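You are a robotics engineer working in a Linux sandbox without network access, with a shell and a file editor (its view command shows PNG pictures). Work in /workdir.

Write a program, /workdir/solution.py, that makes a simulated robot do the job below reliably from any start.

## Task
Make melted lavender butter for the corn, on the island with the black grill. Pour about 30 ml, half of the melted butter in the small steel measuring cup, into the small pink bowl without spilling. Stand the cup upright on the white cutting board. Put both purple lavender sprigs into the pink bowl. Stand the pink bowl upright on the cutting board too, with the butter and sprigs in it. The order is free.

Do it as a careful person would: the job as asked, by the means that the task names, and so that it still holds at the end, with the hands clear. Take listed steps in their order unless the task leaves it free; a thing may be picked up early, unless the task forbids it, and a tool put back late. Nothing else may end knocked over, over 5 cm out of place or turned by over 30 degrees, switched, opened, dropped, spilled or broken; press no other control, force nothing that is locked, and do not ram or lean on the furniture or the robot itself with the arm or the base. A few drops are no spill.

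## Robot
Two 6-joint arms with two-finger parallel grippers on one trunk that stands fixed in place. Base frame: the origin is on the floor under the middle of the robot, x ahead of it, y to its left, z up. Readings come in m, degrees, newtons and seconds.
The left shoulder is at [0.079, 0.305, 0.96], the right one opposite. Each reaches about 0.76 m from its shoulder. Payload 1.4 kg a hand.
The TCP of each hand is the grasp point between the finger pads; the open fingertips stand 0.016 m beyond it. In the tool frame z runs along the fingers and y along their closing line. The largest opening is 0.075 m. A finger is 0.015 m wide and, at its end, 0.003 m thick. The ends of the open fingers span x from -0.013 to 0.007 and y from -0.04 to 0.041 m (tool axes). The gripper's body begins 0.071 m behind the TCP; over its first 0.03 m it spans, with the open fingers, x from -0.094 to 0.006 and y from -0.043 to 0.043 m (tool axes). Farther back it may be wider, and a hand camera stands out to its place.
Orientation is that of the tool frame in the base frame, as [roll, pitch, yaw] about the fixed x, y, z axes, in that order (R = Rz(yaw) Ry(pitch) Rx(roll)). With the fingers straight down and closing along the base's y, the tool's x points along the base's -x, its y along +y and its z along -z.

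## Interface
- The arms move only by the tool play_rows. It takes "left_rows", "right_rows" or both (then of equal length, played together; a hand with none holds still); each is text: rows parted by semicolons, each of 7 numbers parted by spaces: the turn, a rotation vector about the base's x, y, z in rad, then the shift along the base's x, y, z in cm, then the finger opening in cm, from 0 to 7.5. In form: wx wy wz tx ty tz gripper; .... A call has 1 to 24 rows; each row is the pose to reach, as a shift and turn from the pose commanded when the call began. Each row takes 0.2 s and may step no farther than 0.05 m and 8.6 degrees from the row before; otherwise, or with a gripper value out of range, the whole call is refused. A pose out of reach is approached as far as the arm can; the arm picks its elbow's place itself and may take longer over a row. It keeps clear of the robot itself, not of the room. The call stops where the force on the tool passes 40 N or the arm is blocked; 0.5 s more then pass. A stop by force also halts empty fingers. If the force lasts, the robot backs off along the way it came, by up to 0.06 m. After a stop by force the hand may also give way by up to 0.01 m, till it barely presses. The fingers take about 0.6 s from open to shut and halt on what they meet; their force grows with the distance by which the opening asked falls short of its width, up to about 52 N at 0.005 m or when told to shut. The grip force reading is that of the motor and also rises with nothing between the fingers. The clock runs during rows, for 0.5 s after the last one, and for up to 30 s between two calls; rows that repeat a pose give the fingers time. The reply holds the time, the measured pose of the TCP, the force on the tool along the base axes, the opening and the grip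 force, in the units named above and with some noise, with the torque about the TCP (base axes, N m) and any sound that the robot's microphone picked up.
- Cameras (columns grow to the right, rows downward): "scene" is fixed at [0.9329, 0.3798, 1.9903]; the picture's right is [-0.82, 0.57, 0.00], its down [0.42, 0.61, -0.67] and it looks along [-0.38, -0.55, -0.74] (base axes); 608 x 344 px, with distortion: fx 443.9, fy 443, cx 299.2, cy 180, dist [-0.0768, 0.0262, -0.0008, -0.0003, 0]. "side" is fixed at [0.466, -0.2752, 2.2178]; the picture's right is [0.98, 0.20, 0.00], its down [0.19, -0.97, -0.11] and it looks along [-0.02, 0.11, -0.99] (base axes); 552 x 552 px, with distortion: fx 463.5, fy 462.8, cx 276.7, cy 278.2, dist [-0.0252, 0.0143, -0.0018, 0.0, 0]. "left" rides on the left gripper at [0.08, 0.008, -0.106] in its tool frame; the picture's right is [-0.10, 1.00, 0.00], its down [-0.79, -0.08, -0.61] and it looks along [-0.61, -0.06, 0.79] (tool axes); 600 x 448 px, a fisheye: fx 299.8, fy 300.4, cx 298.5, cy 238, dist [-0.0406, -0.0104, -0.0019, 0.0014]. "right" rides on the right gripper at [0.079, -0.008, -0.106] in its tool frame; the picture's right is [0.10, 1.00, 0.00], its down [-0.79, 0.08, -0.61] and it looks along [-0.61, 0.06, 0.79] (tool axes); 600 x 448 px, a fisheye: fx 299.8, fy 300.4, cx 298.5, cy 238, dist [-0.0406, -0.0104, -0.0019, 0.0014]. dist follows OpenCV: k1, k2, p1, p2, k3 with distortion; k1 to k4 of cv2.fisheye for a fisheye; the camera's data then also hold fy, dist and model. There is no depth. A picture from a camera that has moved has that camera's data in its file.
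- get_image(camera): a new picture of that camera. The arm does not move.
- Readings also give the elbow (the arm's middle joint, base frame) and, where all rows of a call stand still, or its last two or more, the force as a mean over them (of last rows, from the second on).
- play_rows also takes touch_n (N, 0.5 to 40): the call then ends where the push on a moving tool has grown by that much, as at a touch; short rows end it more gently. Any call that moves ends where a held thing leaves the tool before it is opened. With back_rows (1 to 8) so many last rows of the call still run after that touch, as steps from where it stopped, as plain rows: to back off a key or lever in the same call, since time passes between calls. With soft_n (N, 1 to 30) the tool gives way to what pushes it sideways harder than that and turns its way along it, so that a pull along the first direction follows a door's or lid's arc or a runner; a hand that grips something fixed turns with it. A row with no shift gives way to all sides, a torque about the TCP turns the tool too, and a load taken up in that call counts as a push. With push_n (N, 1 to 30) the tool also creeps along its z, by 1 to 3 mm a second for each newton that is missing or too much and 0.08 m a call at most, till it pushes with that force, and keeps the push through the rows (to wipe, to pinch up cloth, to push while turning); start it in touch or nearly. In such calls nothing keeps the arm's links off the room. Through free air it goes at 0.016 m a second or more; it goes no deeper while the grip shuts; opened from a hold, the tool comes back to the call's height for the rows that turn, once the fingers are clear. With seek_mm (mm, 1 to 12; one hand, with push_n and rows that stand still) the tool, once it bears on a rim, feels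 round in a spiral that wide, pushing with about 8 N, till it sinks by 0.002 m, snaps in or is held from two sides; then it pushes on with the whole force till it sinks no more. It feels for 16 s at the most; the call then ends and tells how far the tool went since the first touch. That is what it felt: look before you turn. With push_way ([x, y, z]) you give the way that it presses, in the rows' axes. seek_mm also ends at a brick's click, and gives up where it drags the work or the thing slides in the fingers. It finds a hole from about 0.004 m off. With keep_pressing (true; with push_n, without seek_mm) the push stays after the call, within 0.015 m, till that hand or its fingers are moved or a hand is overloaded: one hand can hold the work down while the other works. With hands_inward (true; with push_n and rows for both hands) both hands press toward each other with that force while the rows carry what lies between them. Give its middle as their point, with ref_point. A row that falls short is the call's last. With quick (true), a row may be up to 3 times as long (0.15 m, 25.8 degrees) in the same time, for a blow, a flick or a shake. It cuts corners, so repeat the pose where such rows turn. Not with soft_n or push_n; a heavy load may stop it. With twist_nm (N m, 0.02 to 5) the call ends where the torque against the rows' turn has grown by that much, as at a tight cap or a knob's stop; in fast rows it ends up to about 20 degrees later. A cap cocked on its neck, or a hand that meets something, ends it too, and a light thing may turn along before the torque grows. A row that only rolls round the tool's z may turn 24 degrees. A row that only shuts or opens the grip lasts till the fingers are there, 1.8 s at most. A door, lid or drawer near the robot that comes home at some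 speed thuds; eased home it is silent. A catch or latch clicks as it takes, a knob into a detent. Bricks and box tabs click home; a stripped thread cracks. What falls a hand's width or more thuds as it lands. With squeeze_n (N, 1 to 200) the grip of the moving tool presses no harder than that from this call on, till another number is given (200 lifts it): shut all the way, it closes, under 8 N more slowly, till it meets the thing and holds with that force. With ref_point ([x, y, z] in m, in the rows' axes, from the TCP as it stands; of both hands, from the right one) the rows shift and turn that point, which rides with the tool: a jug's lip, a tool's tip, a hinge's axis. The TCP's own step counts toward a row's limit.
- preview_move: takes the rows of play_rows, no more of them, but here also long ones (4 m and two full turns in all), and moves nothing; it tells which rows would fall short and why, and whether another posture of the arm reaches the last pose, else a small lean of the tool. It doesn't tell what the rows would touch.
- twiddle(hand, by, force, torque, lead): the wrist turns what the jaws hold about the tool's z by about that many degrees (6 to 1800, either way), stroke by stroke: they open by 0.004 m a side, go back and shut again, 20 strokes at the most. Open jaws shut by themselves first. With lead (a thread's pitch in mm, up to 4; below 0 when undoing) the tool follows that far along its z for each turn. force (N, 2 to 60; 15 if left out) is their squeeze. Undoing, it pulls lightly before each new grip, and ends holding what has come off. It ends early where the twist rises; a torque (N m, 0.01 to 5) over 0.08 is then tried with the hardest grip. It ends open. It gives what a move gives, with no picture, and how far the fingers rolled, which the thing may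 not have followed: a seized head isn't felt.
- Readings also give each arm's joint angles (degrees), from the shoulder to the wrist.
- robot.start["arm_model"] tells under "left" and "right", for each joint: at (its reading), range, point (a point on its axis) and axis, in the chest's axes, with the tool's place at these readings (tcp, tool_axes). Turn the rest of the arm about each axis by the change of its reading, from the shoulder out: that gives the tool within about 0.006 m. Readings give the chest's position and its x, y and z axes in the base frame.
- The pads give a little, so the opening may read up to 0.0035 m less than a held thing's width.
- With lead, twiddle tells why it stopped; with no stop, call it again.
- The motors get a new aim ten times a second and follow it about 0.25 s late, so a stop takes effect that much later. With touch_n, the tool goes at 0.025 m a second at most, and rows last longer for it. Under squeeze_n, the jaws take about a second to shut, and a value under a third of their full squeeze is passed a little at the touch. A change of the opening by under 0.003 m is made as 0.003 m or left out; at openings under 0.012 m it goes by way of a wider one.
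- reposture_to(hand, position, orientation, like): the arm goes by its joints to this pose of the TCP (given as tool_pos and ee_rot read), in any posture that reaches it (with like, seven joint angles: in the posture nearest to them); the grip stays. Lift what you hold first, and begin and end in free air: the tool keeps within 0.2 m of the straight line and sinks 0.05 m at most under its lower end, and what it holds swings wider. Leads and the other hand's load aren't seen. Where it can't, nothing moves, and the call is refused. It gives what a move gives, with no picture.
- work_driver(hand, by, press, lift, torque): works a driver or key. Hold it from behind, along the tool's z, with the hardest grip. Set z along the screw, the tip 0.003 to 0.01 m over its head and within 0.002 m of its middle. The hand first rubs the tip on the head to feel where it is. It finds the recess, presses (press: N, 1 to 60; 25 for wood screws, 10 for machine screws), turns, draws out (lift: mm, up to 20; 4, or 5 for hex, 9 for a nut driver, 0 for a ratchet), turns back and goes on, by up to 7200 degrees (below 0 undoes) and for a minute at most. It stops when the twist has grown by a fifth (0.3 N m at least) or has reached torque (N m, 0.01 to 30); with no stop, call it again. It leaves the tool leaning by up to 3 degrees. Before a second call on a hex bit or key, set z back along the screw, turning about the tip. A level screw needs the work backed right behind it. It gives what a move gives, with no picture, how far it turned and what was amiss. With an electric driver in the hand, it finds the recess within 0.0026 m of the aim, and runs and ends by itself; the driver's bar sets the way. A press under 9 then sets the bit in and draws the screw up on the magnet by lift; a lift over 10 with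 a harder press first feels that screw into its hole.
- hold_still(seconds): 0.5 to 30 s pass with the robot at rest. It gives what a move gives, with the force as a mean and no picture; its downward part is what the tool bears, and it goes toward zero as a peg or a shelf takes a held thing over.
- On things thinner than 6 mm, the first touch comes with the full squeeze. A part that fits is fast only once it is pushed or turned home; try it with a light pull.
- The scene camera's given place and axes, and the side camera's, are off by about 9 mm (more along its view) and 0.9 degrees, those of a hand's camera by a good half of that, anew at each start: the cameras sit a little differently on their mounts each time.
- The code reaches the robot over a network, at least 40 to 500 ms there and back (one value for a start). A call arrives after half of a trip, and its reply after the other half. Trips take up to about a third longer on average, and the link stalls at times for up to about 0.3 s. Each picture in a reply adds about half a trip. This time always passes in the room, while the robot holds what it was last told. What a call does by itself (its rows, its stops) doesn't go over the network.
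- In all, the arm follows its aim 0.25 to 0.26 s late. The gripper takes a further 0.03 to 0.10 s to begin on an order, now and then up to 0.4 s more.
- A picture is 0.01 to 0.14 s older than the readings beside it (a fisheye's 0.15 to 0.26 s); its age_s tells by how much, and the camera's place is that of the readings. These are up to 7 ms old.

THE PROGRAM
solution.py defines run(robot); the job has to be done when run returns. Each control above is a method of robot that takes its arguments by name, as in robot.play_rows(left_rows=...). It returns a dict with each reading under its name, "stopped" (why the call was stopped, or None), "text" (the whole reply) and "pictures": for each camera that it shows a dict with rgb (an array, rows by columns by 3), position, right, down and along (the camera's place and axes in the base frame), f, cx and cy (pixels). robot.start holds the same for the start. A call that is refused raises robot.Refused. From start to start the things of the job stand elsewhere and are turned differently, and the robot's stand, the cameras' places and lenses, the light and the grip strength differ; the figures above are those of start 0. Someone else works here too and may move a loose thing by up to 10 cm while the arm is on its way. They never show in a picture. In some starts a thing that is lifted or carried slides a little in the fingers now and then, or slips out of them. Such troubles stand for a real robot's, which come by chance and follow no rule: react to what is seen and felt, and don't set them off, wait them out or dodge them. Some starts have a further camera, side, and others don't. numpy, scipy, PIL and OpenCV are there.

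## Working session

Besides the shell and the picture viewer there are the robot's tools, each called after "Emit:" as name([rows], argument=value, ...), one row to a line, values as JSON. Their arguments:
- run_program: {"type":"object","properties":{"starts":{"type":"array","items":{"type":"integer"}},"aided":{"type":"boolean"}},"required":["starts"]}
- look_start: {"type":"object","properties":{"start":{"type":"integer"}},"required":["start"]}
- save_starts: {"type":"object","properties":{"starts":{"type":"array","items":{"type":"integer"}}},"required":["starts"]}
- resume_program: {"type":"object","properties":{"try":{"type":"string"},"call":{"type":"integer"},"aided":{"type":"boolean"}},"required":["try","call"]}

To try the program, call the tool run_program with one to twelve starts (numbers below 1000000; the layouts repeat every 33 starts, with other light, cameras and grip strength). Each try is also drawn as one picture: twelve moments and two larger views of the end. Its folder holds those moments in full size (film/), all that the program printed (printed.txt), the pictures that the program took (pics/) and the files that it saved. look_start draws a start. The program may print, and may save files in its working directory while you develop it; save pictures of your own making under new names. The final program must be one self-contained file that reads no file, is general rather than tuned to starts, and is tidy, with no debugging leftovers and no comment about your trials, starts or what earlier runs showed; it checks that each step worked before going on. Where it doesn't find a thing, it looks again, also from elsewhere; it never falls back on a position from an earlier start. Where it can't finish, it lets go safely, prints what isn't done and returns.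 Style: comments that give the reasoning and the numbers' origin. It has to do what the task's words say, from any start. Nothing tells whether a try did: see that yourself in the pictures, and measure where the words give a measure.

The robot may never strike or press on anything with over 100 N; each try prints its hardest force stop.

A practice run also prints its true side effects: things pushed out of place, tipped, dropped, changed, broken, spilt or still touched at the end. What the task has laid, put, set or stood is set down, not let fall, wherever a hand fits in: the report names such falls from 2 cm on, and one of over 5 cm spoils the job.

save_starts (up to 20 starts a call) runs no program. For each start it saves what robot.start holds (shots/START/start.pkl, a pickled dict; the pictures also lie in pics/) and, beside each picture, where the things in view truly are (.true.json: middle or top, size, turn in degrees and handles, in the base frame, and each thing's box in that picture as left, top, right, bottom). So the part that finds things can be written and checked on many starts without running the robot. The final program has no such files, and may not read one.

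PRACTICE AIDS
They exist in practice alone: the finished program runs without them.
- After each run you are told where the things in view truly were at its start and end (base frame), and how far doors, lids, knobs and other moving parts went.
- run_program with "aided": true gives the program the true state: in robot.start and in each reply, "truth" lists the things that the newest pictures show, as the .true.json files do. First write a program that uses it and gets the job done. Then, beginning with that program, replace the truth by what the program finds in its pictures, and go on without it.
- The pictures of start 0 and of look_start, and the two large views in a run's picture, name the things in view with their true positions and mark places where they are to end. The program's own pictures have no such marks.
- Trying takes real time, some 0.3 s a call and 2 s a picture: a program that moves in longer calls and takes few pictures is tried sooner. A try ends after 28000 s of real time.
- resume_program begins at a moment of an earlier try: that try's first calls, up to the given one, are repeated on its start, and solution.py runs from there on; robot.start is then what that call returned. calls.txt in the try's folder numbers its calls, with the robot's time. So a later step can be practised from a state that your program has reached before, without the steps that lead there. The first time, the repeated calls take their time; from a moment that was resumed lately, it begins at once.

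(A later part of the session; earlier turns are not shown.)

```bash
    """Room and pose of the tool that lay a sprig so held across the bowl, beside the others."""
    bowl = arm.world.at["bowl"]
    yaw, roll = grid(np.arange(-180, 180, 15), np.arange(-40, 41, 10))
    # The bowl is as wide as a sprig is long 42 mm above its foot: there the sprig comes to rest.
    tools = (shift(*bowl[:3, 3] + [0, 0, 0.047 + 0.006 * len(others)]) @ turn("z", yaw)
             @ turn("x", roll) @ held_inverse(held))
    q = arm.solve(shift(z=np.array([0, 0.025, 0.055])) @ tools[:, None])
    room = np.minimum(arm.room(q, 0.016).min(1), 0.018)
    # Sprigs that lie alike leave more of the rim free for taking the bowl.
    worth = room - sum(0.00005 * np.abs(wrap(2 * (yaw - other))) / 2 for other in others)
    best = np.argmax(worth - 0.00003 * np.abs(roll))
    return room[best], tools[best]
E
sed -i 's/held_inverse(held)/inverse(held)/' src/p5_plans.py
cat > src/p6_job.py <<'E'


# ---------------------------------------------------------------------------------------------
# Keeping track of where things are.
# ---------------------------------------------------------------------------------------------
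MOVED = 0.012       # looks from different postures agree to about 4 mm; more than this is a move


def first_glance(robot, world):
    """Rough places (to 3 cm) from the fixed cameras, which say where the hand has to look."""
    pictures = robot.start["pictures"]
    for _ in range(3):
        views, bowl = [], None
        for name in ("side", "scene"):
            if name in pictures:
                view = View(pictures[name])
                if (found := bowl_from_afar(view)) is not None:
                    views.append(view)
                    bowl = found
        if views:
            world.board = find_board(views, bowl, 0.45, np.arange(-90, 90, 5), 0.01)
            world.grill = find_grill(views, bowl, 0.5, np.arange(-90, 90, 10), 0.01, (0.02, 0.11))
        if world.board is not None and world.grill is not None:
            world.at["bowl"] = shift(*bowl[:2], TOP)
            for view in views:
                if (cup := CUP_RIM.search(view, np.r_[bowl[:2], TOP], 0.5, 0)) is not None:
                    world.at["cup"] = shift(*cup)
            return
        pictures = {name: robot.get_image(camera=name)["pictures"][name]
                    for name in ("side", "scene") if name in pictures}
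    raise Trouble("the fixed cameras do not show bowl, board and grill")


def bowl_from_afar(view):
    # The island may end anywhere, so its colour is taken piece by piece, and then by the bowl.
    for y in (0, -0.45, 0.45):
        balance([view], cells((0.6, y), 0.25, 0.01, TOP))
        if (bowl := BOWL_RIM.search(view, np.array([0.55, y, TOP]), 0.4, 0)) is not None:
            balance([view], cells(bowl, 0.25, 0.01, TOP))
            if BOWL_RIM.find(view, bowl, 0.05, 0.02, 0.3) is not None:
                return bowl
    return None


class Scout:
    """Looks for things with the hand's camera and keeps the world up to date."""

    def __init__(self, eye):
        self.eye, self.arm, self.world = eye, eye.arm, eye.arm.world
        self.cup_sightings = []     # views of the cup as it stands now, and its foot in each

    def tour(self, wanted, distances, count=1, anew=False):
        """Views of some points from so many postures: the nearest one first, unless anew."""
        candidates = self.eye.viewpoints(wanted, distances)
        if anew:
            candidates = candidates[:4]
        views = []
        for q in spread_out(candidates, self.arm.q, min(count, len(candidates))):
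            self.arm.go(q)
            views.append(self.eye.look())
        return views

    def surround(self, place, radius, height):
        return ring(radius, 0, 8) + [*place[:2], TOP + height]

    def survey(self):
        """Calibrates the camera on the arm, and then finds everything precisely."""
        world = self.world
        for radius in (0.2, 0.25, 0.3):
            if "cup" in world.at:
                break
            bowl = world.at["bowl"][:3, 3]
            for view in self.tour(self.surround(bowl, radius, 0), (0.3, 0.55), 2):
                if (cup := CUP_RIM.find(view, bowl, 0.5, 0.03, 0.25)) is not None:
                    world.at["cup"] = shift(*cup[:2], TOP)
        if "cup" not in world.at:
            raise Trouble("the cup was not found")
        for _ in range(4):
            views = self.tour(np.r_[self.surround(world.at["bowl"][:2, 3], 0.09, BOWL_HEIGHT),
                                    self.surround(world.at["cup"][:2, 3], 0.06, CUP_HEIGHT)],
                              (0.22, 0.42), 7)
            if len(views) > 3 and self.calibrate(views):
                break
        else:
            raise Trouble("the hand's views do not agree with each other")
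        # The arm will work all along the board's near side: see what stands at its two ends.
        corners = apply(board_pose(world.board), np.c_[
            np.transpose(grid((-1, 1), (-1, 1))) * BOARD_HALF, np.zeros(4)])
        for corner in corners[np.argsort(corners[:, 0])[:2]]:
            views += self.tour(np.r_[self.surround(corner, 0.13, 0), self.surround(corner, 0.1, 0.12)],
                               (0.3, 0.55))
        self.find_fixtures(views)
        world.unsure = False
        for view in views:
            self.spot(CUP, view)
            self.spot(BOWL, view)
        world.sprigs = self.loose_sprigs(views, world.at["bowl"][:3, 3], 0.35)[:2]

    def calibrate(self, views):
        """Tells whether the views could be made to agree; they can't if a thing was moved."""
        eye, world = self.eye, self.world
        middle = (world.at["bowl"] + world.at["cup"])[:2, 3] / 2
        eye.white = balance(views, cells(middle, 0.2, 0.01, TOP))
        expected = views[0].project(apply(inverse(eye.mount), fingertips(OPEN)))
        tips, board = find_fingertips(views, expected), None
        # At first the camera is up to 6 degrees and 3 cm off, so the rims are looked for loosely.
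        for slack, needed in ((0.032, 0.15), (0.008, 0.35)):
            sightings = [(view, vessel, foot) for vessel in (BOWL, CUP) for view in views
                         if (foot := vessel.rim.find(view, world.at[vessel.name][:3, 3], 0.15,
                                                     slack, needed)) is not None]
            sightings = [(view, vessel.rim,
                          apply(inverse(view.pose), [foot + [0, 0, vessel.rim.height]])[0])
                         for view, vessel, foot in sightings]
            if len(sightings) < len(views):
                return False
            if slack < 0.01:
                board = find_board(views, world.board, 0.1, world.board[2] + np.arange(-7, 8), 0.004)
            miss = eye.calibrate(views, tips, sightings, board)
        agree = miss < 1
        for vessel in (BOWL, CUP):
            places = [on_level(view, apply(view.pose, [middle])[0], TOP + rim.height)[:2]
                      for view, rim, middle in sightings if rim is vessel.rim]
            if places:
                world.at[vessel.name] = shift(*places[-1], TOP)
            agree &= len(places) > 2 and np.percentile(length(places - np.median(places, 0)), 85) < MOVED
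        debug('calib', miss, agree, self.arm.offsets, eye.seat, tips is not None, len(sightings))
        return agree

    def find_fixtures(self, views):
        world = self.world
        self.find_board_again(views)
        grill = find_grill(views, world.grill, 0.13, world.grill[2] + np.arange(-14, 15, 2), 0.004, (0,))
        world.grill = world.grill if grill is None else grill
        posts = [find_post(views, world.board, 0.45, look) for look in (JAR, MUG)]
        # The grill hides things behind it, and corn is as yellow as the mug.
        world.posts = [post for post in posts if post is not None
                       and inside_grill(np.r_[post[:2], TOP], world.grill) < -0.1]

    def find_board_again(self, views):
        world = self.world
        board = find_board(views, world.board, 0.12, world.board[2] + np.arange(-8, 9), 0.004)
        world.board = world.board if board is None else board

    def spot(self, vessel, view, within=0.13):
        """Notes where a view shows a vessel; gives the place of its foot as measured, or None."""
        world, rim = self.world, vessel.rim
        if vessel.name not in world.at:
            return None
        last = world.at[vessel.name]
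        foot = rim.find(view, last[:3, 3], within, 0.004)
        if foot is None:
            return None
        # A rim's size tells its distance to a few mm only, and it is known what it stands on.
        level = np.clip(foot[2], *world.footing(foot) + np.array([-0.003, 0.003]))
        place = on_level(view, foot + [0, 0, rim.height], level + rim.height) - [0, 0, rim.height]
        yaw = heading(last[:2, 0])
        if vessel is CUP:
            if length(place - last[:3, 3]) > MOVED:
                self.cup_sightings = []
            self.cup_sightings.append((view, foot))
            handle = find_handle(self.cup_sightings)
            yaw = yaw if handle is None else handle
        world.at[vessel.name] = shift(*place) @ turn("z", yaw)
        return foot

    def search(self, place, radius, height):
        """Views of a place: one from close by, and then ever wider ones from elsewhere."""
        yield from self.tour(self.surround(place, radius + 0.02, height), (0.18, 0.3))
        for more in (0.02, 0.08, 0.12, 0.12, 0.18, 0.18):
            yield from self.tour(self.surround(place, radius + more, height),
                                 (0.2 + more, 0.32 + 1.3 * more), anew=True)

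    def locate(self, vessel):
        """Looks till it has seen the vessel, and the cup's handle from two sides."""
        place = self.world.at[vessel.name][:2, 3]
        for view in self.search(place, vessel.rim.radius + 0.02, vessel.rim.height):
            self.spot(BOWL if vessel is CUP else CUP, view)
            foot = self.spot(vessel, view, 0.2)
            if foot is not None and (vessel is BOWL or len(self.cup_sightings) > 1):
                return view, foot
        raise Trouble(f"the {vessel.name} was not found")

    def loose_sprigs(self, views, near, within):
        """The poses of the sprigs that lie outside the bowl, the clearest first."""
        world, found = self.world, []
        for view in views:
            for rating, pose in find_sprigs(view, near, within):
                middle, camera = pose[:3, 3], view.pose[:3, 3]
                # The glossy grill mirrors them.
                if (inside_grill(middle, world.grill) < 0
                        and not BOWL_RIM.lets_see(middle, camera, world.at["bowl"][:3, 3])):
                    pose[:3, 3] = on_level(view, middle, world.footing(middle) + 0.004)
                    found.append((rating, pose))
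        return [pose for _, pose in distinct(found)]

    def spot_sprigs(self, view, within):
        """Notes where a view shows the loose sprigs; tells whether the first was among them."""
        sprigs = self.world.sprigs
        found = self.loose_sprigs([view], sprigs[0][:3, 3], within)
        pairs = sorted((length(apply(new, SPRIG_BALLS[:, :3]) - apply(old, SPRIG_BALLS[:, :3])).mean(),
                        i, j) for i, old in enumerate(sprigs) for j, new in enumerate(found))
        matched = {}
        for _, i, j in pairs:
            if i not in matched and j not in matched.values():
                matched[i], sprigs[i] = j, found[j]
        return 0 in matched

    def locate_sprig(self):
        """Looks till it has seen the first loose sprig, or any if none is known."""
        world = self.world
        if world.sprigs:
            for view in self.search(world.sprigs[0][:2, 3], 0.06, 0):
                self.spot(BOWL, view)
                if self.spot_sprigs(view, 0.2):
                    return
        for angle in (180, 90, -90, 0):
            place = world.at["bowl"][:2, 3] + 0.17 * direction(angle)
            views = self.tour(self.surround(place, 0.12, 0), (0.25, 0.42), 2)
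            world.sprigs = self.loose_sprigs(views, place, 0.35)[:2]
            if world.sprigs:
                return
        raise Trouble("no loose sprig was found")


# ---------------------------------------------------------------------------------------------
# The job.
# ---------------------------------------------------------------------------------------------
WANTED = 30.0           # ml
ML_PER_DEGREE = 2.4     # the cup's shape: from 45 degrees on, where 60 ml reach the lip
TRIES = 5


class Job:
    def __init__(self, robot):
        self.robot, self.world = robot, World()
        self.arm = None
        self.poured = 0.0
        self.laid = []      # the headings of the sprigs in the bowl
        self.held = None    # the vessel in the hand, and where it stood

    def prepare(self):
        robot, world = self.robot, self.world
        first_glance(robot, world)
        names = ("left", "right") if world.board[1] > 0 else ("right", "left")
        self.arm, idle = (Arm(robot, name, world) for name in names)
        # The robot keeps its hands a quarter of a metre apart, so a near idle arm swings aside.
        if length(idle.pose[:2, 3] - world.at["bowl"][:2, 3]) < 0.55:
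            idle.follow(np.linspace(idle.q, np.r_[-85, idle.q[1:]], 20))
        self.eye = Eye(robot, self.arm)
        self.scout = Scout(self.eye)
        self.scout.survey()
        depths = [butter_depth(*sighting) for sighting in self.scout.cup_sightings]
        debug('depths', np.median([d for d in depths if d]), depths)
        debug('world', world.board, world.grill, world.posts, {k: (v[:3, 3], heading(v[:2, 0])) for k, v in world.at.items()}, [(v[:3, 3], heading(v[:2, 0])) for v in world.sprigs])

    def on_board(self, vessel):
        pose = self.world.at.get(vessel.name)
        return pose is not None and inside_board(pose[:3, 3], self.world.board) > vessel.foot

    def left_to_do(self):
        """The steps that are not done yet, in the order in which they are best taken."""
        if self.arm is None or self.world.unsure:
            done = [False] * 4
        else:
            done = [self.poured > 0.8 * WANTED, self.on_board(CUP), len(self.laid) > 1,
                    self.on_board(BOWL)]
        steps = [("pour the butter", self.pour), ("stand the cup on the board", self.move_cup),
                 ("put the sprigs into the bowl", self.move_sprig),
                 ("stand the bowl on the board", self.move_bowl)]
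        return [step for step, is_done in zip(steps, done) if not is_done]

    def work(self):
        failures, inspected = Counter(), False
        while True:
            steps = [step for step in self.left_to_do() if failures[step[0]] < TRIES]
            if not steps and inspected:
                return
            name, step = steps[0] if steps else ("check the result", self.inspect)
            inspected = not steps
            debug('STEP', name)
            try:
                step()
            except (Trouble, self.robot.Refused) as trouble:
                print(f"Could not {name} yet: {trouble}.")
                failures[name] += 1
                self.let_go()
            failures[name] += 0.5

    # -- vessels -----------------------------------------------------------------------------
    def come_over(self, vessel, choose):
        """Brings the open fingers over a vessel as it stands now; gives the chosen grasp."""
        arm, world, scout = self.arm, self.world, self.scout
        for _ in range(4):
            if vessel is CUP and len(scout.cup_sightings) < 2:
                scout.locate(CUP)
            planned, grasp = world.at[vessel.name], choose()
            hover = arm.solve(planned @ vessel.above(grasp, vessel.hover))
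            arm.opening = STRADDLE
            arm.go(hover)
            view = self.eye.look()
            scout.spot(BOWL if vessel is CUP else CUP, view)
            if scout.spot(vessel, view) is None:
                debug('not seen from hover')
                scout.locate(vessel)
                arm.go(hover)
            now = world.at[vessel.name]
            debug('hover', vessel.name, (inverse(planned) @ now)[:3, 3], heading(grasp[:2, 3]), grasp_room(arm, vessel, grasp))
            if length((now - planned)[:2, 3]) < MOVED and grasp_room(arm, vessel, grasp) > 0:
                return grasp
        raise Trouble(f"the {vessel.name} does not stay in its place")

    def take(self, vessel, choose):
        arm, world = self.arm, self.world
        grasp = self.come_over(vessel, choose)
        pose = world.at[vessel.name]
        # The fingertips are just over the rim at 3 cm above the grasp: centre them there.
        arm.slide(pose @ vessel.above(grasp, 0.032), pace=STEADY)
        arm.slide(pose @ grasp, tries=2)
        debug('at grasp', (inverse(pose @ grasp) @ arm.pose)[:3, 3])
        if length((arm.pose - pose @ grasp)[:3, 3]) > 0.008:
            raise Trouble(f"the fingers do not get down on the {vessel.name}'s wall")
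        arm.grip(0)
        debug('width', arm.width)
        if not EMPTY < arm.width < 0.011:
            raise Trouble(f"the fingers did not close on the {vessel.name}'s wall")
        self.held, arm.load = (vessel, world.at.pop(vessel.name)), vessel.load(grasp)
        arm.slide(shift(z=CARRY) @ pose @ inverse(arm.load.pose), 0.004, 5)
        debug('lifted', (inverse(pose) @ arm.pose @ arm.load.pose)[:3, 2:].T.ravel(), arm.width)

    def carry(self, goal):
        arm = self.arm
        arm.follow(arm.way_with_vessel(goal), STEADY)
        arm.slide(goal @ inverse(arm.load.pose), 0.004)

    def stand(self, place):
        """Stands the held vessel at a place, lets go of it and takes the hand away."""
        arm, vessel = self.arm, self.held[0]
        self.carry(shift(z=CARRY) @ place)
        tool = place @ inverse(arm.load.pose)
        arm.slide(shift(z=0.012) @ tool, 0.003, 2)
        if not arm.press(tool[2, 3] - 0.025):
            raise Trouble(f"nothing bears the {vessel.name}")
        debug('stood', (inverse(place) @ arm.pose @ arm.load.pose)[:3, 2:].T.ravel(), arm.width)
        self.release()
        arm.rise(vessel.hover)

    def release(self):
        """Opens the fingers, and notes that a vessel that was in them is now under them."""
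        arm = self.arm
        if self.held is not None:
            pose = arm.pose @ arm.load.pose
            self.world.at[self.held[0].name] = (shift(*pose[:2, 3], self.world.footing(pose[:3, 3]))
                                                @ turn("z", heading(pose[:2, 0])))
            if self.held[0] is CUP:
                self.scout.cup_sightings = []
        opening = 0.016 if self.held is None else STRADDLE
        self.held = arm.load = None
        arm.grip(max(opening, arm.opening))

    def place_worth(self, vessel, load, keep_free=None):
        return board_places(self.arm, vessel, load, keep_free)[0].max(initial=-1)

    def stand_on_board(self, keep_free=None):
        arm, vessel = self.arm, self.held[0]
        worth, places = board_places(arm, vessel, arm.load, keep_free)
        if worth.max(initial=-1) < -0.02:
            raise Trouble(f"there is no place on the board for the {vessel.name}")
        # Of the good places, take one that needs little carrying and turning.
        now = arm.pose @ arm.load.pose
        way = length((places - now)[:, :2, 3]) + 0.002 * angle_between(places, now)
        best = np.argmax(worth - 0.004 * way)
        debug('place', vessel.name, worth[best], places[best][:2, 3], inside_board(places[best][:3, 3], self.world.board))
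        self.stand(places[best])
        self.scout.locate(vessel)

    def bowl_grasp(self):
        def dislike(around):
            # A sprig that lies against the wall would come between it and the inner finger.
            return sum(0.006 * (np.abs(wrap(2 * (around - yaw))) < 50) for yaw in self.laid)

        return best_grasp(self.arm, BOWL, lambda load, _: self.place_worth(BOWL, load), dislike)

    def bowl_spots(self):
        """Where on the board the bowl will be best stood, so that the cup can leave it room."""
        if self.on_board(BOWL):
            return None
        cup = self.world.at.pop("cup")
        try:
            worth, places = board_places(self.arm, BOWL, BOWL.load(self.bowl_grasp()))
            return np.unique(places[worth > worth.max(initial=-1) - 0.004, :2, 3].round(3), axis=0)
        except Trouble:
            return None
        finally:
            self.world.at["cup"] = cup

    def move_bowl(self):
        self.take(BOWL, self.bowl_grasp)
        self.stand_on_board()

    def move_cup(self):
        spots = self.bowl_spots()
        self.take(CUP, lambda: best_grasp(self.arm, CUP,
                                          lambda load, _: self.place_worth(CUP, load, spots),
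                                          np.zeros_like))
        self.stand_on_board(spots)

    # -- pouring -----------------------------------------------------------------------------
    def pour(self):
        spots = self.bowl_spots()

        def worth_of(load, needed):
            worth = best_pour(self.eye, load)[0]
            return worth if worth < needed else min(worth, self.place_worth(CUP, load, spots))

        self.take(CUP, lambda: best_grasp(self.arm, CUP, worth_of, np.zeros_like))
        # Above the bowl's rim, the cup is safe wherever someone may have put the bowl.
        self.arm.rise(BOWL_HEIGHT + 0.015 - CARRY)
        self.meter(*self.aim_cup())
        self.stand_on_board(spots)

    def aim_cup(self):
        """Brings the lip over the bowl as it stands now; gives the pour's spout and heading."""
        for _ in range(3):
            bowl = self.world.at["bowl"]
            worth, spout, towards = best_pour(self.eye, self.arm.load)
            debug('pour', worth, spout, towards)
            if worth < -0.015:
                raise Trouble("the cup cannot be tipped over the bowl as it is held")
            self.carry(pouring_pose(bowl, spout, towards, TILTS[0]))
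            if self.scout.spot(BOWL, self.eye.look()) is None:
                self.lost.add(BOWL)
                raise Trouble("the bowl is not under the cup")
            debug('aim', (self.world.at["bowl"] - bowl)[:3, 3])
            if length((self.world.at["bowl"] - bowl)[:2, 3]) < MOVED:
                return spout, towards
        raise Trouble("the bowl does not stay in its place")

    def meter(self, spout, towards):
        """Tips the cup step by step till the pool in the bowl is as large as it should be."""
        arm, bowl = self.arm, self.world.at["bowl"]
        tilt, before = TILTS[0], self.poured

        def tip(to, pace):
            nonlocal tilt
            cups = pouring_pose(bowl, spout, towards, np.linspace(tilt, to, 12))
            path = arm.solve(cups @ inverse(arm.load.pose))
            tilt = to
            arm.follow(path + np.linspace(1, 0, 12)[:, None] * (arm.q - path[0]), pace)

        try:
            tip(38, (0.005, 1.5))
            while True:
                view = self.eye.look()
                foot = BOWL_RIM.find(view, bowl[:3, 3], 0.13, 0.004, 0.25)
                if foot is None or length(foot[:2] - bowl[:2, 3]) > 2 * MOVED:
                    self.lost.add(BOWL)
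                    raise Trouble("the bowl is no longer under the cup")
                measured = butter_in_bowl(view, foot)
                debug('meter', round(tilt, 1), round(float(np.degrees(np.arccos((arm.pose @ arm.load.pose)[2, 2]))), 1), measured, foot - bowl[:3, 3])
                if measured is None:
                    measured = max(self.poured, before + ML_PER_DEGREE * (tilt - 45 - before / ML_PER_DEGREE))
                flow, self.poured = measured - self.poured, measured
                # Butter runs on for some seconds after each step, and for one while tipping back.
                if self.poured + 0.5 * max(flow, 0) > WANTED - 0.7:
                    break
                if flow < 1:
                    if tilt >= TILTS[-1]:
                        break
                    step = np.clip(0.75 * (WANTED - self.poured) / ML_PER_DEGREE, 1.2, 4)
                    tip(min(tilt + step, TILTS[-1]), (0.005, 1.5))
                    arm.wait(1)
        finally:
            if arm.width > EMPTY:
                tip(TILTS[0], (0.01, 3.5))
        # Let the last drop fall while the lip is still over the bowl.
        arm.wait(2)

    # -- sprigs ------------------------------------------------------------------------------
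    def move_sprig(self):
        arm, world, scout = self.arm, self.world, self.scout
        for _ in range(4):
            if not world.sprigs:
                scout.locate_sprig()
            planned, grasp = world.sprigs[0], best_sprig_grasp(self.eye, world.sprigs[0])
            hover = arm.solve(shift(z=SPRIG_HOVER) @ planned @ grasp)
            arm.opening = SPRIG_OPENING
            arm.go(hover)
            view = self.eye.look()
            scout.spot(BOWL, view)
            if not scout.spot_sprigs(view, 0.13):
                debug('not seen from hover')
                scout.locate_sprig()
                arm.go(hover)
            sprig = world.sprigs[0]
            tool = sprig @ grasp
            room = arm.room(arm.solve(shift(z=np.array([0, 0.03])) @ tool), tips_touch=("top",)).min()
            debug('hover sprig', (inverse(planned) @ sprig)[:3, 3], angle_between(planned, sprig), room, grasp[:3, 2])
            if length((sprig - planned)[:2, 3]) < 2 * MOVED and room > -0.002:
                break
        else:
            raise Trouble("the sprig does not stay in its place")
        arm.slide(shift(z=0.014) @ tool, 0.0015, pace=STEADY)
        # A leaning hand rests on one fingertip, which lifts as it closes: so press in between.
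        for opening in (0.013, 0):
            arm.press(tool[2, 3] - 0.008)
            debug('pressed', (inverse(sprig) @ arm.pose @ inverse(grasp))[:3, 3])
            arm.grip(opening, 15)
        debug('width', arm.width)
        arm.load = Load(inverse(grasp), SPRIG_BALLS)
        arm.rise(SPRIG_HOVER)
        self.lay_sprig()

    def lay_sprig(self):
        arm, world = self.arm, self.world
        for _ in range(3):
            bowl = world.at["bowl"]
            room, tool = best_release(arm, arm.load.pose, self.laid)
            if room < 0:
                raise Trouble("the hand does not get into the bowl")
            arm.go(arm.solve(shift(z=0.055) @ tool))
            if self.scout.spot(BOWL, self.eye.look()) is None:
                debug('bowl not seen')
                self.scout.locate(BOWL)
                arm.go(arm.solve(shift(z=0.055) @ tool))
            moved = (world.at["bowl"] - bowl)[:3, 3]
            debug('over bowl', moved, room, arm.width)
            if length(moved) < MOVED:
                break
        else:
            raise Trouble("the bowl does not stay in its place")
        arm.slide(shift(*moved + [0, 0, 0.035]) @ tool)
        arm.slide(shift(*moved) @ tool, tries=2)
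        self.laid.append(heading((arm.pose @ arm.load.pose)[:2, 0]))
        world.sprigs.pop(0)
        self.release()
        arm.rise(0.06)

    # -- checking and recovering -------------------------------------------------------------
    def inspect(self):
        """Looks at everything once more; what is amiss then counts as not done."""
        world, scout = self.world, self.scout
        middle = (world.at["bowl"] + world.at["cup"])[:2, 3] / 2
        scout.find_board_again(scout.tour(scout.surround(middle, 0.2, 0), (0.3, 0.55), 2))
        view, foot = scout.locate(CUP)
        debug('cup depth', [butter_depth(*sighting) for sighting in scout.cup_sightings])
        view, foot = scout.locate(BOWL)
        debug('inspect', butter_in_bowl(view, foot), heads_in_bowl(view, foot), world.board, {k: v[:3, 3] for k, v in world.at.items()})

    def let_go(self):
        """Stands down what the hand still holds, takes the hand up, and looks what has moved."""
        arm, world = self.arm, self.world
        lost, self.lost = self.lost, set()
        if self.held is not None:
            vessel, origin = self.held
            lost.add(vessel)
            for place in (self.stand_on_board, lambda: self.stand(origin)):
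                if self.held is not None and arm.width > EMPTY:
                    try:
                        place()
                    except (Trouble, self.robot.Refused) as trouble:
                        print(f"Could not stand the {vessel.name} down: {trouble}.")
        elif arm.load is not None:
            world.sprigs[0] = arm.pose @ arm.load.pose
        try:
            if arm.load is not None and arm.width > EMPTY:
                arm.press(TOP)
        except (Trouble, self.robot.Refused):
            pass
        self.release()
        arm.rise(max(TOP + 0.13 - arm.pose[2, 3], 0.02))
        for vessel in lost:
            self.scout.locate(vessel)


def run(robot):
    job = Job(robot)
    job.lost = set()
    try:
        job.prepare()
        job.work()
    except (Trouble, robot.Refused) as trouble:
        print(f"Giving up: {trouble}.")
    for name, _ in job.left_to_do():
        print(f"Not done: {name}.")
E
python3 - <<'E'
p='/workdir/src/p1_geometry.py'; s=open(p).read()
s=s.replace("import copy\n","import copy\nfrom collections import Counter\n")
open(p,'w').write(s)
p='/workdir/src/p4a_view.py'; s=open(p).read()
s=s.replace('''def tint(rgb):''','''def on_level(view, point, height):
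    """The point at that height which the view shows in the same pixel."""
    camera = view.pose[:3, 3]
    return camera + (point - camera) * (height - camera[2]) / (point[2] - camera[2])


def tint(rgb):''')
open(p,'w').write(s)
p='/workdir/src/p4c_eye.py'; s=open(p).read()
s=s.replace('''    chosen = [candidates[np.argmin(length(candidates - start))]]
    while len(chosen) < count:
        apart =''','''    chosen = list(candidates[np.argsort(length(candidates - start))[:1]])
    while len(chosen) < count:
        apart =''')
open(p,'w').write(s)
p='/workdir/dev/lib.py'; s=open(p).read()
s=s[:s.index('def snap(')]
s=s.replace("ROOT='/workdir'\n","ROOT='/workdir'\ndef debug(*a): print(*a)\n")
s=s.replace("w.cup=shift(*c['centre'][:2],c['foot_top_z'][0])@turn('z',c['yaw'])@shift(-0.0435)","w.cup=w.at['cup']=shift(*c['centre'][:2],c['foot_top_z'][0])@turn('z',c['yaw'])@shift(-0.0435); w.unsure=False").replace("w.bowl=shift(","w.bowl=w.at['bowl']=shift(")
open(p,'w').write(s)
E
cat > dev/build.py <<'E'
"""python3 dev/build.py [final]: joins src/ into solution.py; the practice build keeps the debug lines."""
import glob,sys,re
text=''.join(open(f).read() for f in sorted(glob.glob('/workdir/src/p*.py')))
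if 'final' in sys.argv:
    text=''.join(l for l in text.splitlines(True) if not l.lstrip().startswith('debug('))
else:
    text+='''

import time as _time, pickle as _pickle
np.set_printoptions(precision=4,suppress=True,linewidth=250,legacy='1.25')
_T=[0,_time.process_time()]; _V=[]
def debug(*a): print(f'[{_T[0]:.0f}s cpu {_time.process_time()-_T[1]:.0f} v{len(_V)}]',*[round(float(x),4) if isinstance(x,float) else x for x in a])
_note=Arm.note
def _n(self,reply): _note(self,reply); _T[0]=reply['t']
Arm.note=_n
_look=Eye.look
def _l(self):
    v=_look(self); c=copy.copy(v); c.image=v.image.astype(np.uint8); d=dict(c.__dict__,width=self.arm.width,tool=self.arm.pose,load=None if self.arm.load is None else self.arm.load.pose,at=dict(self.arm.world.at),sprigs=list(self.arm.world.sprigs),board=self.arm.world.board,grill=self.arm.world.grill,mount=self.mount,offsets=self.arm.offsets,side=self.arm.side,posts=self.arm.world.posts)
    d['image']=cv2.imencode('.png',c.image)[1]; d['clear']=np.packbits(v.clear); _pickle.dump(d,open(f'my_v{len(_V):03d}.pkl','wb')); _V.append(0); return v
Eye.look=_l
'''
open('/workdir/solution.py','w').write(text)
E
python3 dev/build.py && python3 -c "import solution"
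cat > /tmp/g.py <<'E'
import sys; sys.path.insert(0,'/workdir/dev')
from feas import *
for n in range(int(sys.argv[1]),40,2):
    T=world_of(truth_of(n)); o=[]
    for drop in (0,1):
        r=FakeRobot(n); w=World(); t0=time.time()
        if drop: del r.start['pictures']['side']
        try: first_glance(r,w)
        except Exception as e: o.append(repr(e)); continue
        o.append(f"bowl {1000*length((w.at['bowl']-T.bowl)[:2,3]):.0f} cup {1000*length((w.at['cup']-T.cup)[:2,3]) if 'cup' in w.at else -1:.0f} board {np.round((w.board-T.board)*[1000,1000,1])} grill {np.round((w.grill-T.grill)*[1000,1000,1])} {time.time()-t0:.0f}s")
    print(n,*o,sep=' | ')
E
python3 /tmp/g.py 0 > /tmp/g0.txt & python3 /tmp/g.py 1 > /tmp/g1.txt; wait; cat /tmp/g0.txt /tmp/g1.txt | sort -n | sed 's/  */ /g'
```

```text
0 | bowl 18 cup 18 board [-8. 12. 0.] grill [-4. 12. 0.] 6s | bowl 18 cup 18 board [-18. -8. 0.] grill [-54. -18. 0.] 4s
1 | bowl 11 cup 6 board [5. 2. 0.] grill [9. 2. 0.] 5s | bowl 11 cup -1 board [ 5. -8. 0.] grill [ -1. -18. 0.] 3s
2 | bowl 14 cup 16 board [19. 2. 0.] grill [13. 2. 0.] 5s | bowl 14 cup 16 board [19. -8. 0.] grill [13. -8. 0.] 4s
3 | bowl 19 cup 16 board [ 2. -0. 0.] grill [-4. -0. 0.] 5s | bowl 19 cup 16 board [-8. 10. 0.] grill [-34. 10. 0.] 4s
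4 | bowl 8 cup 3 board [ 5. -4. 0.] grill [-1. -4. 0.] 6s | bowl 8 cup 3 board [ 5. -4. 0.] grill [-11. 6. 0.] 4s
5 | bowl 19 cup 17 board [-5. 8. 0.] grill [-1. 8. 0.] 6s | bowl 19 cup 17 board [ 5. 18. 0.] grill [-1. 8. 0.] 4s
6 | bowl 16 cup 16 board [4. 1. 0.] grill [ -2. -9. -10.] 7s | bowl 16 cup 16 board [14. -9. 0.] grill [18. 1. 0.] 5s
7 | bowl 25 cup 11 board [ 15. -10. 0.] grill [9. 0. 0.] 7s | bowl 25 cup -1 board [ 25. -20. 0.] grill [ 29. -20. 0.] 5s
8 | bowl 22 cup 21 board [9. 2. 0.] grill [3. 2. 0.] 6s | bowl 22 cup 21 board [19. -8. 0.] grill [ 22. -18. 0.] 3s
9 | bowl 16 cup 17 board [-8. 24. 0.] grill [-14. 34. 0.] 6s | bowl 16 cup 17 board [-18. -6. 0.] grill [-24. -16. 0.] 5s
10 | bowl 13 cup 10 board [ 0. -2. 0.] grill [4. 8. 0.] 6s | bowl 13 cup 10 board [-10. -12. 0.] grill [ 4. -22. 0.] 5s
11 | bowl 28 cup 26 board [13. 9. 0.] grill [ 7. 19. 0.] 4s | bowl 28 cup 26 board [ 23. -11. 0.] grill [ 27. -11. 0.] 3s
12 | bowl 18 cup 16 board [-8. -8. 0.] grill [-14. -18. 0.] 6s | bowl 18 cup 16 board [-18. -8. 0.] grill [-24. -18. 0.] 4s
13 | bowl 11 cup 11 board [10. 17. 0.] grill [ 4. -3. 0.] 5s | bowl 11 cup 11 board [10. 17. 0.] grill [4. 7. 0.] 3s
14 | bowl 25 cup 22 board [ 7. 20. 0.] grill [ 1. 10. 0.] 4s | bowl 25 cup 22 board [-3. 20. 0.] grill [ 1. 30. -10.] 3s
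15 | bowl 28 cup 30 board [13. -3. 0.] grill [7. 7. 0.] 5s | bowl 28 cup 30 board [13. -3. 0.] grill [ 7. -3. 0.] 3s
16 | bowl 12 cup 12 board [ 9. -4. 0.] grill [13. -4. 0.] 5s | bowl 12 cup 12 board [ 9. -4. 0.] grill [ 3. -4. 0.] 3s
17 | bowl 9 cup 11 board [ 0. 12. 0.] grill [ 4. 12. 0.] 4s | bowl 9 cup 11 board [ 0. -8. 0.] grill [ -6. -18. 0.] 4s
18 | bowl 12 cup 14 board [-9. 10. 0.] grill [-5. 0. 0.] 6s | bowl 12 cup 14 board [-9. 10. 0.] grill [-5. 10. 0.] 5s
19 | bowl 32 cup 19 board [ 6. -5. 0.] grill [-0. 65. 0.] 8s | bowl 32 cup 19 board [-4. 25. 0.] grill [-10. 55. 0.] 4s
20 | bowl 4 cup 3 board [10. -3. 0.] grill [14. -3. 0.] 5s | bowl 4 cup 3 board [ 0. -3. 0.] grill [-26. 47. 80.] 4s
21 | bowl 16 cup 20 board [37. 1. 0.] grill [-9. 1. 0.] 7s | bowl 16 cup 20 board [-23. 1. 0.] grill [-9. 1. 0.] 4s
22 | bowl 36 cup 37 board [-18. 33. 0.] grill [26. 13. 0.] 4s | bowl 36 cup 37 board [-18. 33. 0.] grill [-14. 33. 0.] 3s
23 | bowl 18 cup 13 board [-5. -7. 0.] grill [9. 3. 0.] 5s | bowl 18 cup 13 board [ -5. -17. 0.] grill [ 9. -27. 0.] 4s
24 | bowl 19 cup 20 board [-18. 10. 0.] grill [-4. 10. 0.] 5s | bowl 19 cup 20 board [-18. 10. 0.] grill [-24. 10. 0.] 4s
25 | bowl 9 cup 9 board [-5. -5. 0.] grill [-11. 5. 0.] 5s | bowl 9 cup 9 board [5. 5. 0.] grill [-1. 5. 0.] 4s
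26 | bowl 18 cup 19 board [ 1. -7. 0.] grill [ -5. -27. 0.] 5s | bowl 18 cup 19 board [ -9. -17. 0.] grill [ -5. -27. 0.] 4s
27 | bowl 13 cup 12 board [ -4. -12. 0.] grill [-10. -3. 0.] 6s | bowl 13 cup 12 board [ -4. -12. 0.] grill [-10. -13. 0.] 5s
28 | bowl 16 cup 13 board [-8. -4. 0.] grill [-14. -4. 0.] 5s | bowl 16 cup 13 board [-8. -4. 0.] grill [-34. -4. 0.] 3s
29 | bowl 22 cup 20 board [-3. 19. 0.] grill [1. 9. 0.] 6s | bowl 22 cup 20 board [-3. 19. 0.] grill [-9. 9. 0.] 4s
30 | bowl 14 cup 17 board [ 9. 12. 0.] grill [ 3. 12. 0.] 4s | bowl 14 cup 17 board [ 9. -8. 0.] grill [-27. -18. 0.] 4s
31 | bowl 20 cup 21 board [-16. -2. 0.] grill [ 8. -2. 0.] 4s | bowl 20 cup 21 board [-566. 298. -60.] grill [ 18. -12. 0.] 3s
32 | bowl 17 cup 20 board [6. 3. 0.] grill [10. -7. 0.] 7s | bowl 17 cup 20 board [ -4. -17. 0.] grill [-70. 33. -90.] 6s
33 | bowl 18 cup 14 board [-13. 15. 0.] grill [-9. 15. 0.] 4s | bowl 18 cup 14 board [-13. 15. 0.] grill [-9. 5. 0.] 3s
34 | bowl 39 cup 49 board [14. -5. 0.] grill [-2. 5. 0.] 6s | bowl 39 cup 49 board [ 24. -55. 0.] grill [ 38. -55. -10.] 3s
35 | bowl 16 cup 11 board [2. 1. 0.] grill [-4. -9. 0.] 6s | bowl 16 cup 11 board [-18. 1. 0.] grill [-14. -9. 0.] 7s
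36 | bowl 30 cup 28 board [8. 5. 0.] grill [32. -5. 0.] 6s | bowl 30 cup 28 board [28. 5. 0.] grill [32. 5. 0.] 5s
37 | bowl 21 cup 20 board [-2. 5. 0.] grill [ 2. 15. 0.] 8s | bowl 21 cup 20 board [-12. 5. 0.] grill [-8. 25. 0.] 6s
38 | bowl 27 cup 26 board [-7. 5. 0.] grill [-3. 5. 0.] 6s | bowl 27 cup 26 board [23. -5. 0.] grill [ 17. -15. 0.] 4s
39 | bowl 16 cup 19 board [5. 5. 0.] grill [-1. 15. 0.] 9s | bowl 16 cup 19 board [ 5. 15. 0.] grill [-61. 75. -90.] 7s
```

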